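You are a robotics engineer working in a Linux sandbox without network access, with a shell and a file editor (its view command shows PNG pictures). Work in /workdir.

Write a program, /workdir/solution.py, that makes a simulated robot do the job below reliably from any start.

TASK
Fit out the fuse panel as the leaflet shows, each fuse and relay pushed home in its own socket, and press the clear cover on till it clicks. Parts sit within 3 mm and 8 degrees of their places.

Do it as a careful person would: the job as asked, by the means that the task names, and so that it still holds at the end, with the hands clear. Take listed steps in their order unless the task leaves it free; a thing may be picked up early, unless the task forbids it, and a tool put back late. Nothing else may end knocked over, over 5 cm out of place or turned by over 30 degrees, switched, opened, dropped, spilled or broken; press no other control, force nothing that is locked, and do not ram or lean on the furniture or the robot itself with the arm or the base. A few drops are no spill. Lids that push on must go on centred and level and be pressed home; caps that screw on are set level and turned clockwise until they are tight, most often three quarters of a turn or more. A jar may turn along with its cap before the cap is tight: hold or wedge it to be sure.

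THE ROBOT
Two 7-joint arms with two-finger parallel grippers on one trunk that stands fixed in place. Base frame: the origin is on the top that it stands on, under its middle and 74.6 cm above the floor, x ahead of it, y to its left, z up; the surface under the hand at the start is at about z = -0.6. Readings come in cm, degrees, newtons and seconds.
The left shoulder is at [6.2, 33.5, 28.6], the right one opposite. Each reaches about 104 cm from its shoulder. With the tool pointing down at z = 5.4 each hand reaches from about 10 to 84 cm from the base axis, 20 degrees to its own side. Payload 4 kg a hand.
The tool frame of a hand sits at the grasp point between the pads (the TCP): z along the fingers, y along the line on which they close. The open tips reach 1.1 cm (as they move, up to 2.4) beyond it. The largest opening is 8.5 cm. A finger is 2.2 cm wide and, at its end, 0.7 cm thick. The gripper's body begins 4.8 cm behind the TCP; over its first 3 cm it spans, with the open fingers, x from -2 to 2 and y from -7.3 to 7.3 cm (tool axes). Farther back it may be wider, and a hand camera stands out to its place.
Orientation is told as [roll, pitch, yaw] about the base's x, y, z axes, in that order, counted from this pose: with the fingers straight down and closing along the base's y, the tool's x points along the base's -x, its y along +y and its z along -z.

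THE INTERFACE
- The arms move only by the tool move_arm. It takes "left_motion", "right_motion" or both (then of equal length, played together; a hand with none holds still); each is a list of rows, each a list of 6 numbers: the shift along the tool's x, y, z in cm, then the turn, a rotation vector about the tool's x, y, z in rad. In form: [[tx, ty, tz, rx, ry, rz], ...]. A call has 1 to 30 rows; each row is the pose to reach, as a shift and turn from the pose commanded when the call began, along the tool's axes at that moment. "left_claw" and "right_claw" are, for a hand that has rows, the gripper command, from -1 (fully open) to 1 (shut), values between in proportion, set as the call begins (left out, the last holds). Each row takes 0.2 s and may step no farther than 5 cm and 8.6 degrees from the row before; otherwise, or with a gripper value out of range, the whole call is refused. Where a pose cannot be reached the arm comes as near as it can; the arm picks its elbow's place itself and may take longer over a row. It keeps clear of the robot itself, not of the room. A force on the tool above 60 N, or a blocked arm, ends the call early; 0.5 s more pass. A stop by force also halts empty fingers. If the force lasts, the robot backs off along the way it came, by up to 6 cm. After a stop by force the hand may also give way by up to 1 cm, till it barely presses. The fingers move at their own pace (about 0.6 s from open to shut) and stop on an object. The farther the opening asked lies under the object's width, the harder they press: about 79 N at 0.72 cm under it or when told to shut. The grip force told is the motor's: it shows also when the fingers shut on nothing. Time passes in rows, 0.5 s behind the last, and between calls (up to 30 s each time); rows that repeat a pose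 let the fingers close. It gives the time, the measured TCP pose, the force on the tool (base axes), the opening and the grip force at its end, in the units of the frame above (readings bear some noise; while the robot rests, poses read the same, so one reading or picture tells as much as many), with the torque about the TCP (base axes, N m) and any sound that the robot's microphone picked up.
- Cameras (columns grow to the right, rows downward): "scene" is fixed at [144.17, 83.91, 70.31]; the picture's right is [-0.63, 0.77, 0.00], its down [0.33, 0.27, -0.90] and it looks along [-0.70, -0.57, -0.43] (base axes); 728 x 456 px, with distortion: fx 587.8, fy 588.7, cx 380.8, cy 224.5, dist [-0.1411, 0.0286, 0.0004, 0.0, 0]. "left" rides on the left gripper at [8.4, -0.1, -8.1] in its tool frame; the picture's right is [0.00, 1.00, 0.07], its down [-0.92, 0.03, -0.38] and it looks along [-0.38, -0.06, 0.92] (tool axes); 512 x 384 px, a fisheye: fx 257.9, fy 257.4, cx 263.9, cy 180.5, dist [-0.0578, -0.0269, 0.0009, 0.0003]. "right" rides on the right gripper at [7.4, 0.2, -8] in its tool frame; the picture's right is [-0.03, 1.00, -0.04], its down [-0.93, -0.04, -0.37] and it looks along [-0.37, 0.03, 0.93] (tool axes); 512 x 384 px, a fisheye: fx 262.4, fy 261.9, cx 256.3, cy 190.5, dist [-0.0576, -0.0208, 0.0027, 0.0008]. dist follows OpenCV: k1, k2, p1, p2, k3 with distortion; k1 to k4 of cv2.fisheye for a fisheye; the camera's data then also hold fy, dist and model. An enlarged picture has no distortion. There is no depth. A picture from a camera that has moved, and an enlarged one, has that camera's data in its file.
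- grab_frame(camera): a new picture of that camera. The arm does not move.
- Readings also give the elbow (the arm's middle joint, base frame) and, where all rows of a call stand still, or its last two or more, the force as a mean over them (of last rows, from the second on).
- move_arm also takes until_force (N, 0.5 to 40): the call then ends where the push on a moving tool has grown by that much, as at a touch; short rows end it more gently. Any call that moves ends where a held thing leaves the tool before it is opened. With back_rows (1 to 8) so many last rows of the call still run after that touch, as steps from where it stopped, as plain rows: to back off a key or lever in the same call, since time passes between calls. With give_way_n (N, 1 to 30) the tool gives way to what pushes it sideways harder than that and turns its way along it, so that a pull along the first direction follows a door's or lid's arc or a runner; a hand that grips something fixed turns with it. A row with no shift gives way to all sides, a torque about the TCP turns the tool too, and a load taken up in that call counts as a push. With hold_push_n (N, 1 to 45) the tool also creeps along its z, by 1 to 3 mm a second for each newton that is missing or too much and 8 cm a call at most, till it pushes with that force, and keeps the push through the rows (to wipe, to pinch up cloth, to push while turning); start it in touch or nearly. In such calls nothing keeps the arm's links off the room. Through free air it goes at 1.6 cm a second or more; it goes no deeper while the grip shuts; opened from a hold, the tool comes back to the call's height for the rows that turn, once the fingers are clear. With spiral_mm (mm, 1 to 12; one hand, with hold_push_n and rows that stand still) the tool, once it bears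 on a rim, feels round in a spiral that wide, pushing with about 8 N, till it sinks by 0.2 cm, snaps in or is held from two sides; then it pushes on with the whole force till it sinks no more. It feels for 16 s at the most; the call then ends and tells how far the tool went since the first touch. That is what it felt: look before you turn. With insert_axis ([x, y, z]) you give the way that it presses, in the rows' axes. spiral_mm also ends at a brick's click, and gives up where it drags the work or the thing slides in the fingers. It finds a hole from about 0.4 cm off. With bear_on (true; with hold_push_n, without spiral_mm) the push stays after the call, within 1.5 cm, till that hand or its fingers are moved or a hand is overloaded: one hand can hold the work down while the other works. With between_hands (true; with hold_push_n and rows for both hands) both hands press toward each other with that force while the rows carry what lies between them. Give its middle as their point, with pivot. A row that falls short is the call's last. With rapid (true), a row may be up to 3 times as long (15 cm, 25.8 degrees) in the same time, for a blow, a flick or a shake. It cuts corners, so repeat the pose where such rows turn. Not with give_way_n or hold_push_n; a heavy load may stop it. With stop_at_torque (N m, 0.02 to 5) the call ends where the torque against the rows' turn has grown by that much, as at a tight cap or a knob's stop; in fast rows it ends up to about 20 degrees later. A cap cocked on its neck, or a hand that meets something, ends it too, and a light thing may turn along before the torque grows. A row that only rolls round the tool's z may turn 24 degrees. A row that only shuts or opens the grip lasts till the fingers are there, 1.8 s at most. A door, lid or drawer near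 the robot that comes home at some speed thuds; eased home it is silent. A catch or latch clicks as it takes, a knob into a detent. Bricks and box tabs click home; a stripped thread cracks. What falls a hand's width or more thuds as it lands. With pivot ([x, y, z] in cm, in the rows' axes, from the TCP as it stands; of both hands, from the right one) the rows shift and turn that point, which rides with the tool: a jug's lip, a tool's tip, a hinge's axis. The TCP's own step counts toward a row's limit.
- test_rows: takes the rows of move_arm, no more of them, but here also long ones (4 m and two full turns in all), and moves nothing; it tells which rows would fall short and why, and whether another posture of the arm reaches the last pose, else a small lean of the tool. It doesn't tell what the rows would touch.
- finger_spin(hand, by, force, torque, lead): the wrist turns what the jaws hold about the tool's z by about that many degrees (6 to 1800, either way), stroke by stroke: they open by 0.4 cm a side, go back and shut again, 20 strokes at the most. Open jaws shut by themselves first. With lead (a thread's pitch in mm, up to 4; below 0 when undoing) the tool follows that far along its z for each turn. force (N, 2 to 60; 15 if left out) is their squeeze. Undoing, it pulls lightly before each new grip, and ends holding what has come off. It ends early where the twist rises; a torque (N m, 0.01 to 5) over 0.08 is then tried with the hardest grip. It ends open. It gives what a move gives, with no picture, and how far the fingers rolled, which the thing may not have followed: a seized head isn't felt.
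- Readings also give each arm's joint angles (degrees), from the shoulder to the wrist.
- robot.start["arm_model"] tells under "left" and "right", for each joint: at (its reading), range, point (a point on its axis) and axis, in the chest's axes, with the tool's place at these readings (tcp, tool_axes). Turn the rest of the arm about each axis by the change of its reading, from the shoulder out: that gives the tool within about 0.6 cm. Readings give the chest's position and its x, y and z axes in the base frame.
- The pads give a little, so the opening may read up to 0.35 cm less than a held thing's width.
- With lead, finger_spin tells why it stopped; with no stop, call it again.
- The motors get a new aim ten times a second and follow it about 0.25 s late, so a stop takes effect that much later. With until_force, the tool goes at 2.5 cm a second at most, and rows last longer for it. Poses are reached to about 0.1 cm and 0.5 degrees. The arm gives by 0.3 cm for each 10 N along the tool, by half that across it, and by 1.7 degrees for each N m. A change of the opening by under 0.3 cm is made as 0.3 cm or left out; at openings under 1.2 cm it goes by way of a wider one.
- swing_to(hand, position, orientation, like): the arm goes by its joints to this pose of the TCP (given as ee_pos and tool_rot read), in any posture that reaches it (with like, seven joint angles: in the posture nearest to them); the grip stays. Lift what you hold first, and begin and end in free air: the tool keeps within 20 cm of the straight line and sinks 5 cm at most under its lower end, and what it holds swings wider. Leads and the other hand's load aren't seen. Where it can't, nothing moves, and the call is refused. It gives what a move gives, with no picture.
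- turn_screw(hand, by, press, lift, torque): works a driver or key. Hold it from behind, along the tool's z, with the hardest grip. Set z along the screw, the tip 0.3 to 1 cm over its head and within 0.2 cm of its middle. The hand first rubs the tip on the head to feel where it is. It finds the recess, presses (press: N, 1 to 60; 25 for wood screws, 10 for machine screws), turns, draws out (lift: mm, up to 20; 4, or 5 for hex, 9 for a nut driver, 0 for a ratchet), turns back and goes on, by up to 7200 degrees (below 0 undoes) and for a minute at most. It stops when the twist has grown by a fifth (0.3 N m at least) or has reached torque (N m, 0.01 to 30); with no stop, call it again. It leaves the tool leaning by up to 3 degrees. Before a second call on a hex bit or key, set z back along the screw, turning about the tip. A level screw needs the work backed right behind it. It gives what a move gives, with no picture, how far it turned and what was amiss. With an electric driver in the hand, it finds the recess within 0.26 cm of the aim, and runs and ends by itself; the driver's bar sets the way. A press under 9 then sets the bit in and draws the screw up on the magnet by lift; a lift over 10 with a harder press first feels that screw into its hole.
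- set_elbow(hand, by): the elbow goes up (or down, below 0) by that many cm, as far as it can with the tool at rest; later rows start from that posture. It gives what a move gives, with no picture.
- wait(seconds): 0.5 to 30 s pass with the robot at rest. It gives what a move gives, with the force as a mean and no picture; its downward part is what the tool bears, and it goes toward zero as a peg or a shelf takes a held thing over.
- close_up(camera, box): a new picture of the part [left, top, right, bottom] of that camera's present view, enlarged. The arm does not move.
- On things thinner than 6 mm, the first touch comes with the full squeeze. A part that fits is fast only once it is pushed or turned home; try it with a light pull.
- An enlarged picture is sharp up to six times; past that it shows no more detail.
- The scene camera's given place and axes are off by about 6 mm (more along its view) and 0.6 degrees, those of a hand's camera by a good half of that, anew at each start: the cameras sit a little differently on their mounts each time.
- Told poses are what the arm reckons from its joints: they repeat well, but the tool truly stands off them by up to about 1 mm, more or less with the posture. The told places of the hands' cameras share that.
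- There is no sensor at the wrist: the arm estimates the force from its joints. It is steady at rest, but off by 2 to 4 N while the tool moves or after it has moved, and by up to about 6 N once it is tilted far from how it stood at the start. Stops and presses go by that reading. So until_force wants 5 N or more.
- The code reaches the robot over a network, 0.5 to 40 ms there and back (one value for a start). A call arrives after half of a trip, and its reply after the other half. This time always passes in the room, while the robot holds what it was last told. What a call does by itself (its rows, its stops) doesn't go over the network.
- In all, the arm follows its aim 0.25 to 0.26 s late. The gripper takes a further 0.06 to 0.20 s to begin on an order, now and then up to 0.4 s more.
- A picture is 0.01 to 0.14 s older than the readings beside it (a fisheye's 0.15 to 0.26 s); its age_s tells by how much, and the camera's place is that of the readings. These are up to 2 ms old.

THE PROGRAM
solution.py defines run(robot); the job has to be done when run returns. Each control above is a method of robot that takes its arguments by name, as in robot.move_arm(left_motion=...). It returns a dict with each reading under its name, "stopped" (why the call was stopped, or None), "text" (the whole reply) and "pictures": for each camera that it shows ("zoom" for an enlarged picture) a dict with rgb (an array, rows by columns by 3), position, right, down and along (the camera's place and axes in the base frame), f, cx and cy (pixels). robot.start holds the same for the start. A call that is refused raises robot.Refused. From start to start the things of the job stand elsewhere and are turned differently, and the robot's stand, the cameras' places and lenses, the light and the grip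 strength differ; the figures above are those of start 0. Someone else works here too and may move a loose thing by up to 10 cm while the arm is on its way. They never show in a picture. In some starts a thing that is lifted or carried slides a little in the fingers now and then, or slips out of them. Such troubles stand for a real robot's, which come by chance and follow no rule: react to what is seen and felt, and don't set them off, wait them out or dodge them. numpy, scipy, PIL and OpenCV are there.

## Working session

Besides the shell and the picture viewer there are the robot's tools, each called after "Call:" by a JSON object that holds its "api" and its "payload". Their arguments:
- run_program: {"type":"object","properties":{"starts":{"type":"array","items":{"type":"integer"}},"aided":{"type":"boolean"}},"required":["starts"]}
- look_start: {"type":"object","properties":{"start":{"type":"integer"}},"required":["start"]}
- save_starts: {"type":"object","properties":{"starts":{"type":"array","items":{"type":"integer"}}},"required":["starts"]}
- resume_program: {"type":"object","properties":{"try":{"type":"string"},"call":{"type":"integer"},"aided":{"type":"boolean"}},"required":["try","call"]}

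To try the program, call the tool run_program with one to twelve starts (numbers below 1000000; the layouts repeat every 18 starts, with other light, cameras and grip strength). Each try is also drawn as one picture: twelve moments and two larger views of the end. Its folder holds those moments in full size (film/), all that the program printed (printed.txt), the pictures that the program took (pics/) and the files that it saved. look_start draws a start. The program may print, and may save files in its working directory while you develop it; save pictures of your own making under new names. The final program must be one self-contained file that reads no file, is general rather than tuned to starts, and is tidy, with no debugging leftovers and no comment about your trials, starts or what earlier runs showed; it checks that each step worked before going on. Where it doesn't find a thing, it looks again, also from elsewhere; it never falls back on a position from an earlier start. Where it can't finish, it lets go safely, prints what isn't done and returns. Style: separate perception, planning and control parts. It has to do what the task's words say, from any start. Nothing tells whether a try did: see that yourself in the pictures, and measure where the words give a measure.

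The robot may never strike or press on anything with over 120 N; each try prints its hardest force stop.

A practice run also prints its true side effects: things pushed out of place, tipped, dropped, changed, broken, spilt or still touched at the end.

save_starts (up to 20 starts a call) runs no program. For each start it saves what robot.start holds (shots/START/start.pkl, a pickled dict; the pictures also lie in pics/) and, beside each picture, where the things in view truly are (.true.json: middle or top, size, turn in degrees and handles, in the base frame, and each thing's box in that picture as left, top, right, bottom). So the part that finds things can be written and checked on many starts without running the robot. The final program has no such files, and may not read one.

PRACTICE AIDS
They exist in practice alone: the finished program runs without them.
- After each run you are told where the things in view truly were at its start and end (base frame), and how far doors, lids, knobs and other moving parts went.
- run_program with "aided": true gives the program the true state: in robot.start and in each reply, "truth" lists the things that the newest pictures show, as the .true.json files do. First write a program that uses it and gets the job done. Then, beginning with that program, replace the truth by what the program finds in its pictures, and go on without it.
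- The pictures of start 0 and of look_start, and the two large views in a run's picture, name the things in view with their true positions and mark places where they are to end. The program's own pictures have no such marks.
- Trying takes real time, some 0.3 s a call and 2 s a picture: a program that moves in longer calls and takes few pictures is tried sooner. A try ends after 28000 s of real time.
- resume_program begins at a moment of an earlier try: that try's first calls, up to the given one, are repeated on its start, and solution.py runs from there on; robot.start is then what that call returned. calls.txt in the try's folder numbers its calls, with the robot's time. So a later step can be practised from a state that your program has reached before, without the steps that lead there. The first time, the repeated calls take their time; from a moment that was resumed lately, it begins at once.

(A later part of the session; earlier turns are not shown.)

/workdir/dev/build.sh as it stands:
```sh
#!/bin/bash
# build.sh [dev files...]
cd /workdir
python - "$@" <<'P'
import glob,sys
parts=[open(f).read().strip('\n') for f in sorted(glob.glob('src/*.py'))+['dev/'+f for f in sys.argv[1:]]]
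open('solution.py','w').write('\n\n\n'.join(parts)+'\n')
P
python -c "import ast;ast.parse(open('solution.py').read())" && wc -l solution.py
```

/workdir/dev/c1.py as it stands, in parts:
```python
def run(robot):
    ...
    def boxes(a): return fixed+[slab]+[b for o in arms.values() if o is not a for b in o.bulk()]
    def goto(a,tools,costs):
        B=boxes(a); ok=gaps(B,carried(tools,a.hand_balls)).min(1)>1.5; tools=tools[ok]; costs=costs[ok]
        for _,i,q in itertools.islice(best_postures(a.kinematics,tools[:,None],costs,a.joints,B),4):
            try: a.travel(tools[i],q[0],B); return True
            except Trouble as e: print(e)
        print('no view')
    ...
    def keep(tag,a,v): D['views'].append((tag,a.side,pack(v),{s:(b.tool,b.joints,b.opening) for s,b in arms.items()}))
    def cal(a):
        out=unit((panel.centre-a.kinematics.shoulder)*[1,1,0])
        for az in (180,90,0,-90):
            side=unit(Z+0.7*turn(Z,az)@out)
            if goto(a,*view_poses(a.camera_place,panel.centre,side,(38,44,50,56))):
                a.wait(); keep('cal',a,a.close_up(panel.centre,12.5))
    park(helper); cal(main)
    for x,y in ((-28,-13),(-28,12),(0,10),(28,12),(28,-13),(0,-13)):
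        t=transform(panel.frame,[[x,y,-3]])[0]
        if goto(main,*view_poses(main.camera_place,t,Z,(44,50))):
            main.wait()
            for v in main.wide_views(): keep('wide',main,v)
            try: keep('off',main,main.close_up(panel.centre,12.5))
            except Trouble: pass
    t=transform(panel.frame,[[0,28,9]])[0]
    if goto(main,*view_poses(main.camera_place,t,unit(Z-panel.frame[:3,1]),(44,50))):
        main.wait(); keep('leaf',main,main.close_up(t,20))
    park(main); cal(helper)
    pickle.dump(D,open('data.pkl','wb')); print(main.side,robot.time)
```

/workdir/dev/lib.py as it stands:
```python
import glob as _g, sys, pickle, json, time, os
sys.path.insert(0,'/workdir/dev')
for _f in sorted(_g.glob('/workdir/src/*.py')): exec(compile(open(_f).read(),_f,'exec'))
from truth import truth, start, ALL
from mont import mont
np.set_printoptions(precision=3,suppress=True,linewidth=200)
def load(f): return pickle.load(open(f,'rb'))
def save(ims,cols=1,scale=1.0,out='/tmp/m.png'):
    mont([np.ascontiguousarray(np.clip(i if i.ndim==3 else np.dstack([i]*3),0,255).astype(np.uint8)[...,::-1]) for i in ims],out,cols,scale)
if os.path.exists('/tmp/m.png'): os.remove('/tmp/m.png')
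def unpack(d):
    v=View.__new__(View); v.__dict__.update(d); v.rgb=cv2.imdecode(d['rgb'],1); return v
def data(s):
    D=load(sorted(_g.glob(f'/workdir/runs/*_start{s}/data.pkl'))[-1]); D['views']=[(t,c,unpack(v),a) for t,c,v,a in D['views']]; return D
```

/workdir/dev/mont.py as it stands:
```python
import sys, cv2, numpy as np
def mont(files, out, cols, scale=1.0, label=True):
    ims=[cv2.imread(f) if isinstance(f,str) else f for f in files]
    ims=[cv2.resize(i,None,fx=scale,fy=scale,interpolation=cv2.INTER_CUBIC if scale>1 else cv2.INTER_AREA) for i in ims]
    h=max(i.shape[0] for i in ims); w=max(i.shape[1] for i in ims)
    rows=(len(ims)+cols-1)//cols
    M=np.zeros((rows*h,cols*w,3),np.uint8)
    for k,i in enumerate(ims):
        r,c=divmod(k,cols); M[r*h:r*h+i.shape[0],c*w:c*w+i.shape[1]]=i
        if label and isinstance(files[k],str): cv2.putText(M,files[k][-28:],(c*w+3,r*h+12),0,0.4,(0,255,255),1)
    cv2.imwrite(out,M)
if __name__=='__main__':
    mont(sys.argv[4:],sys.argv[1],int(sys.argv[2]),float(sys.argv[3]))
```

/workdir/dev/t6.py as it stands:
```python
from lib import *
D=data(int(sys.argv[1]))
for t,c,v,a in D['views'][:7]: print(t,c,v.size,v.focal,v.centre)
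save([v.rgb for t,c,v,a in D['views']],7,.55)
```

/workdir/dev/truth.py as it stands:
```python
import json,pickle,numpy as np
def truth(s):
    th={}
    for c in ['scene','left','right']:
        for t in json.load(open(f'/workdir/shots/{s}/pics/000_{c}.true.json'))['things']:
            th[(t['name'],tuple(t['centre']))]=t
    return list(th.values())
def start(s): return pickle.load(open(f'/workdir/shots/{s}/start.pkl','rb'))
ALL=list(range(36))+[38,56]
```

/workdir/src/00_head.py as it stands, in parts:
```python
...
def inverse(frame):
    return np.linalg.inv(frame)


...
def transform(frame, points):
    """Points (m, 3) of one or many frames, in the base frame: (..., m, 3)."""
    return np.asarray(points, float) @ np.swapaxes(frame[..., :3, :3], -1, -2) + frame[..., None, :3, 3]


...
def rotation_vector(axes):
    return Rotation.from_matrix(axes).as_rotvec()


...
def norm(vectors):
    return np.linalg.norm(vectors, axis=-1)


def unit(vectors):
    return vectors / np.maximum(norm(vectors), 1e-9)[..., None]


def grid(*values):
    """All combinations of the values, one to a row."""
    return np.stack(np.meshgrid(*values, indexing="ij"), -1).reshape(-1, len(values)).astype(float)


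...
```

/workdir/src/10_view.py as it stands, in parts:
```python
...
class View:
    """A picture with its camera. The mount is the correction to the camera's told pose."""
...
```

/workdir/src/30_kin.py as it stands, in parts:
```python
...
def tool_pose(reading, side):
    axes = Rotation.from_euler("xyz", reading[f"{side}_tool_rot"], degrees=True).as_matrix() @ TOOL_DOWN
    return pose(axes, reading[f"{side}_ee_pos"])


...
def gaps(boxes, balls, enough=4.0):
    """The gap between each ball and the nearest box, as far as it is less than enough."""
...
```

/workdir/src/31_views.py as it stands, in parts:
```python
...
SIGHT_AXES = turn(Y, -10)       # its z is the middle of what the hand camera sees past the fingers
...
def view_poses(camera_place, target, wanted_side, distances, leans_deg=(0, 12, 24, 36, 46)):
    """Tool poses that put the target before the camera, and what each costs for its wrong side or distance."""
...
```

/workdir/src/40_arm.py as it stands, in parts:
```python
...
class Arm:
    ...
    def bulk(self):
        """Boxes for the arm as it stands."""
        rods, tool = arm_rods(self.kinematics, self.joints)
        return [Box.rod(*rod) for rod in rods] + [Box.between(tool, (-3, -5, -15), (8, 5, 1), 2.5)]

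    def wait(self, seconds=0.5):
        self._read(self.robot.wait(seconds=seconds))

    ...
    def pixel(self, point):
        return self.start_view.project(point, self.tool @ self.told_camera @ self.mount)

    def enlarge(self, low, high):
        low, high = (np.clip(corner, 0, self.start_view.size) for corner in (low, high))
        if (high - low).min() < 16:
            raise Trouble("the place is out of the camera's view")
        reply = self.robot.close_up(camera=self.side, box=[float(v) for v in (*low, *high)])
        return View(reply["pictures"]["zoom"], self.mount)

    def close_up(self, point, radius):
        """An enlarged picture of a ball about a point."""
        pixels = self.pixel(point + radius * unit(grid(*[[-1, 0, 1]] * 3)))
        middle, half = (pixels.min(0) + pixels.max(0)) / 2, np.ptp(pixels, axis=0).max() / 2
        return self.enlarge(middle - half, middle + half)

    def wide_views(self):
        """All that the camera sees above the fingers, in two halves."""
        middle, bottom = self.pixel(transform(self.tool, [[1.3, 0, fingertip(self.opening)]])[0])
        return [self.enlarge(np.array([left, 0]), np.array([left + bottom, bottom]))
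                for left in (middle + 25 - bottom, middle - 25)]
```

View /tmp/m.png

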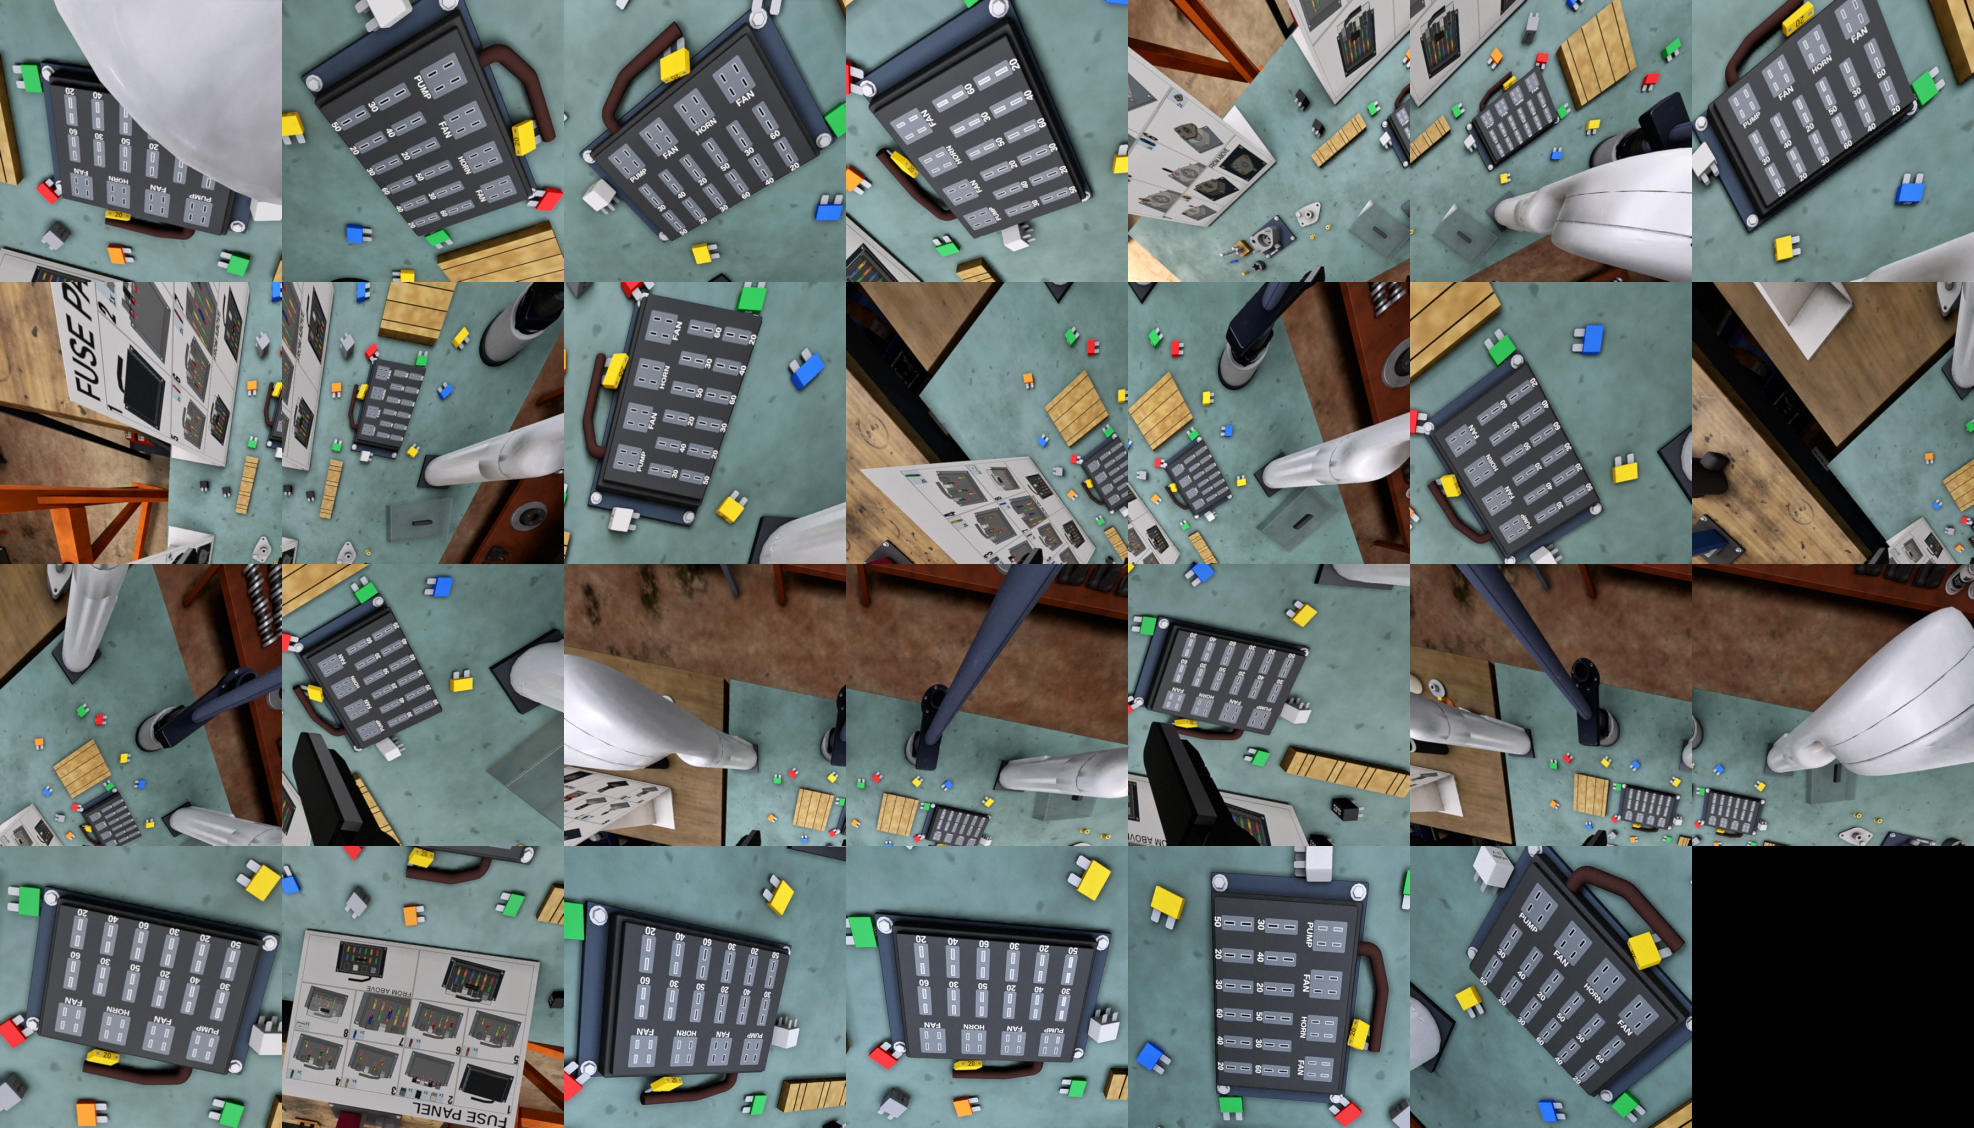

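```bash
cd /workdir
cat > dev/t8.py <<'E'
from lib import *
D=data(2); st=start(2); C=inverse(tool_pose(st,'left'))@View(st['pictures']['left']).told
for t,c,v,a in D['views']:
    if c=='left':
        d=inverse(a[c][0]@C)@v.told; print(t,d[:3,3].round(2),np.degrees(rotation_vector(d[:3,:3])).round(2),end=' | ')
p=load('/workdir/runs/003_start0/z05_panel.pkl'); print({k:v for k,v in p.items() if k not in('rgb','tool')})
E
python dev/t8.py; sed -n 25,34p runs/011_start2/calls.txt | cut -c1-200
```

```text
cal [-0.03 -0.02 -0.  ] [-0.03  0.03  0.03] | cal [-0.01  0.05 -0.  ] [ 0.06 -0.01  0.04] | cal [0.02 0.   0.01] [ 0.11 -0.04 -0.01] | cal [-0.01  0.02  0.01] [ 0.   -0.04 -0.04] | wide [ 0.   -0.02 -0.02] [ 0.01 -0.09  0.04] | wide [ 0.   -0.02 -0.02] [ 0.01 -0.09  0.04] | off [ 0.   -0.02 -0.02] [ 0.02 -0.09  0.04] | wide [-0.04  0.01  0.  ] [ 0.03  0.01 -0.01] | wide [-0.04  0.01  0.  ] [ 0.03  0.01 -0.01] | off [-0.05  0.01  0.  ] [ 0.03  0.02 -0.06] | wide [0.01 0.01 0.01] [0.04 0.03 0.11] | wide [0.01 0.01 0.01] [0.04 0.03 0.11] | off [0.01 0.01 0.01] [0.04 0.03 0.11] | wide [-0.01  0.    0.  ] [0.1  0.02 0.04] | wide [-0.01  0.    0.  ] [0.1  0.02 0.04] | off [-0.01  0.    0.  ] [0.1  0.02 0.04] | wide [-0.    0.    0.02] [ 0.09 -0.05  0.01] | wide [-0.    0.    0.02] [ 0.09 -0.05  0.01] | off [-0.    0.    0.02] [ 0.09 -0.05  0.01] | wide [-0.02 -0.03  0.01] [ 0.04 -0.03  0.01] | wide [-0.02 -0.03  0.01] [ 0.04 -0.03  0.01] | off [-0.02 -0.03  0.01] [ 0.04 -0.03  0.01] | leaf [ 0.01 -0.02 -0.01] [ 0.05 -0.03 -0.03] | {'position': array([51.93,  0.06, 33.98]), 'right': array([-0.008,  0.998, -0.067]), 'down': array([0.976, 0.022, 0.219]), 'along': array([ 0.22 , -0.064, -0.974]), 'f': 598.8, 'cx': 199.6, 'cy': 428.7, 'age_s': 0.204, 'side': 'left'}
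25 41.6 s close_up
26 41.7 s close_up
27 44.1 s swing_to
28 45.1 s wait
29 45.1 s close_up
30 45.1 s close_up
31 45.1 s close_up
32 46.8 s swing_to
33 47.8 s wait
34 47.8 s close_up
```

```bash
cd /workdir
cat >> src/31_views.py <<'E'


def in_sight(eyes, targets, boxes, spare=1.0):
    """Whether the lines from the eyes to the targets pass the boxes."""
    points = eyes + np.multiply.outer(np.linspace(0.05, 0.9, 14), targets - eyes)
    return gaps(boxes, np.concatenate([points, 0 * points[..., :1]], -1), spare + 1).min(0) > spare


def survey_poses(camera_place, panel):
    """Tool poses that look down on the bench round the panel, from before the leaflet."""
    spots = transform(panel.frame, grid(range(-36, 37, 12), (-16, -2, 12), [-3]))
    tools = np.vstack([view_poses(camera_place, spot, Z, [45], (18, 32))[0][::3] for spot in spots])
    eyes = transform(inverse(panel.frame) @ tools, [camera_place])[:, 0]
    return tools[eyes[:, 1] < 22]


def covered(tools, camera_place, cells):
    """Which cells of the bench the wide views from each tool pose show well."""
    rays = cells - transform(tools, [camera_place])
    local = rays @ (tools[..., :3, :3] @ SIGHT_AXES)
    inside = (np.abs(local[..., :2]) < local[..., 2:] * [0.4, 0.72]).all(-1)
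    return inside & (norm(rays) < 62) & (unit(rays)[..., 2] < -0.7)
E
python - <<'E'
s=open('src/40_arm.py').read()
a=s.index('    def wide_views')
s=s[:a]+'''    def wide_views(self):
        """Most of what the camera sees above the fingers, in two halves."""
        views = []
        for way in (-1, 1):
            corners = self.camera_place + np.array([(0.42, 0.8 * way, 1), (-0.48, -0.08 * way, 1)]) @ SIGHT_AXES.T
            pixels = self.pixel(transform(self.tool, corners))
            views.append(self.enlarge(pixels.min(0), pixels.max(0)))
        return views
'''
open('src/40_arm.py','w').write(s)
s=open('dev/c1.py').read()
a=s.index('    for x,y in ((-28'); b=s.index("    t=transform(panel.frame,[[0,28,9]])")
s=s[:a]+'''    cells=transform(panel.frame,grid(range(-46,47,4),range(-30,35,4),[-3])); seen=np.zeros(len(cells)); tools=survey_poses(main.camera_place,panel)
    things=robot.start['truth']; shots=[0]*len(things)
    for k in range(7):
        need=0.45**seen
        gain=covered(tools,main.camera_place,cells)@need
        if goto(main,tools,25*(1-gain/gain.max())):
            main.wait()
            for v in main.wide_views(): keep('wide',main,v)
            eye=v.position; B=fixed+main.bulk()[:2]
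            seen+=covered(main.tool,main.camera_place,cells)&in_sight(eye,cells,B)
            tools=tools[norm(transform(tools,[main.camera_place])[:,0]-eye)>10]
            if covered(main.tool,main.camera_place,panel.centre[None])[0]: keep('off',main,main.close_up(panel.centre,12))
            for i,t in enumerate(things):
                c=np.array(t['centre'])
                if shots[i]<2 and covered(main.tool,main.camera_place,c[None])[0] and ('relay' in t['name'] or t['tilt']!=90 or i%4==0):
                    shots[i]+=1; keep('part %s %s'%(t['name'],t['centre']),main,main.close_up(c,5))
    print('seen',np.bincount(seen.astype(int)))
'''+s[b:]
s=s.replace("if goto(a,*view_poses(a.camera_place,panel.centre,side,(38,44,50,56))):","""tools,costs=view_poses(a.camera_place,panel.centre,side,(38,44,50,56))
            ok=in_sight(transform(tools,[a.camera_place])[:,0],panel.centre,fixed,8)
            if goto(a,tools[ok],costs[ok]):""")
open('dev/c1.py','w').write(s)
E
dev/build.sh rec.py c1.py
```

```text
813 solution.py
```

Call:
{"api": "run_program", "payload": {"starts": [5], "aided": true}}

```text
start 5: the program ran to its end; ended at 108 s after 85 calls; force stops 0; side effects: none; picture: runs/012_start5/film.png
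truly, at the start (base frame, cm): fifty amp blade fuse middle [26.7, -30.3, -0.2], turned 108.0 degrees; twenty amp blade fuse middle [16.6, -7.0, -0.2], turned -107.0 degrees; thirty amp blade fuse middle [22.3, -2.4, -0.2], turned -71.0 degrees; sixty amp blade fuse middle [42.3, -5.6, -0.2], turned -159.0 degrees; forty amp blade fuse middle [6.1, -18.3, -0.2], turned -75.0 degrees; twenty amp blade fuse middle [16.2, 10.0, -0.2], turned 23.0 degrees; thirty amp blade fuse middle [42.7, 6.5, -0.2], turned -169.0 degrees; forty amp blade fuse middle [38.9, 0.8, -0.2], turned -106.0 degrees; twenty amp blade fuse middle [9.5, -12.7, -0.2], turned -66.0 degrees; fifty amp blade fuse middle [11.9, 2.8, -0.2], turned -80.0 degrees; thirty amp blade fuse middle [30.5, 23.2, 0.3], turned 86.0 degrees; sixty amp blade fuse middle [32.5, -1.5, 0.4], turned -105.0 degrees; pump relay middle [43.4, 16.8, 0.5], turned 176.0 degrees; fan relay middle [24.3, 53.9, 0.5], turned -132.0 degrees; horn relay middle [13.7, 18.3, 0.5], turned 48.0 degrees; fan relay middle [61.6, 39.4, 0.5], turned -86.0 degrees
truly, at the end (base frame, cm): fifty amp blade fuse middle [26.7, -30.3, -0.2], turned 108.0 degrees; twenty amp blade fuse middle [16.6, -7.0, -0.2], turned -107.0 degrees; thirty amp blade fuse middle [22.3, -2.4, -0.2], turned -71.0 degrees; sixty amp blade fuse middle [42.3, -5.6, -0.2], turned -159.0 degrees; forty amp blade fuse middle [6.1, -18.3, -0.2], turned -75.0 degrees; twenty amp blade fuse middle [16.2, 10.0, -0.2], turned 23.0 degrees; thirty amp blade fuse middle [42.7, 6.5, -0.2], turned -169.0 degrees; forty amp blade fuse middle [38.9, 0.8, -0.2], turned -106.0 degrees; twenty amp blade fuse middle [9.5, -12.7, -0.2], turned -66.0 degrees; fifty amp blade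 fuse middle [11.9, 2.8, -0.2], turned -80.0 degrees; thirty amp blade fuse middle [30.5, 23.2, 0.3], turned 86.0 degrees; sixty amp blade fuse middle [32.5, -1.5, 0.4], turned -105.0 degrees; pump relay middle [43.4, 16.8, 0.5], turned 176.0 degrees; fan relay middle [24.3, 53.9, 0.5], turned -132.0 degrees; horn relay middle [13.7, 18.3, 0.5], turned 48.0 degrees; fan relay middle [61.6, 39.4, 0.5], turned -86.0 degrees
seen [ 36  51 175 108  37   1]
left 108.2
```

```bash
cd /workdir; sed -i 's/,7,.55/,9,.43/' dev/t6.py; python dev/t6.py 5
```

```text
cal left [512 512] [632.7 632.7] [188.6 450.3]
cal left [512 512] [663.6 663.6] [195.8 452.2]
cal left [512 512] [634.4 634.4] [192.3 450.1]
cal left [512 512] [663.2 663.2] [195.9 455.2]
wide left [512 512] [499.1 499.1] [413.7 388.5]
wide left [512 512] [453.6 453.6] [ 15.7 356.2]
off left [512 512] [880.8 880.8] [412.4 344.8]
```

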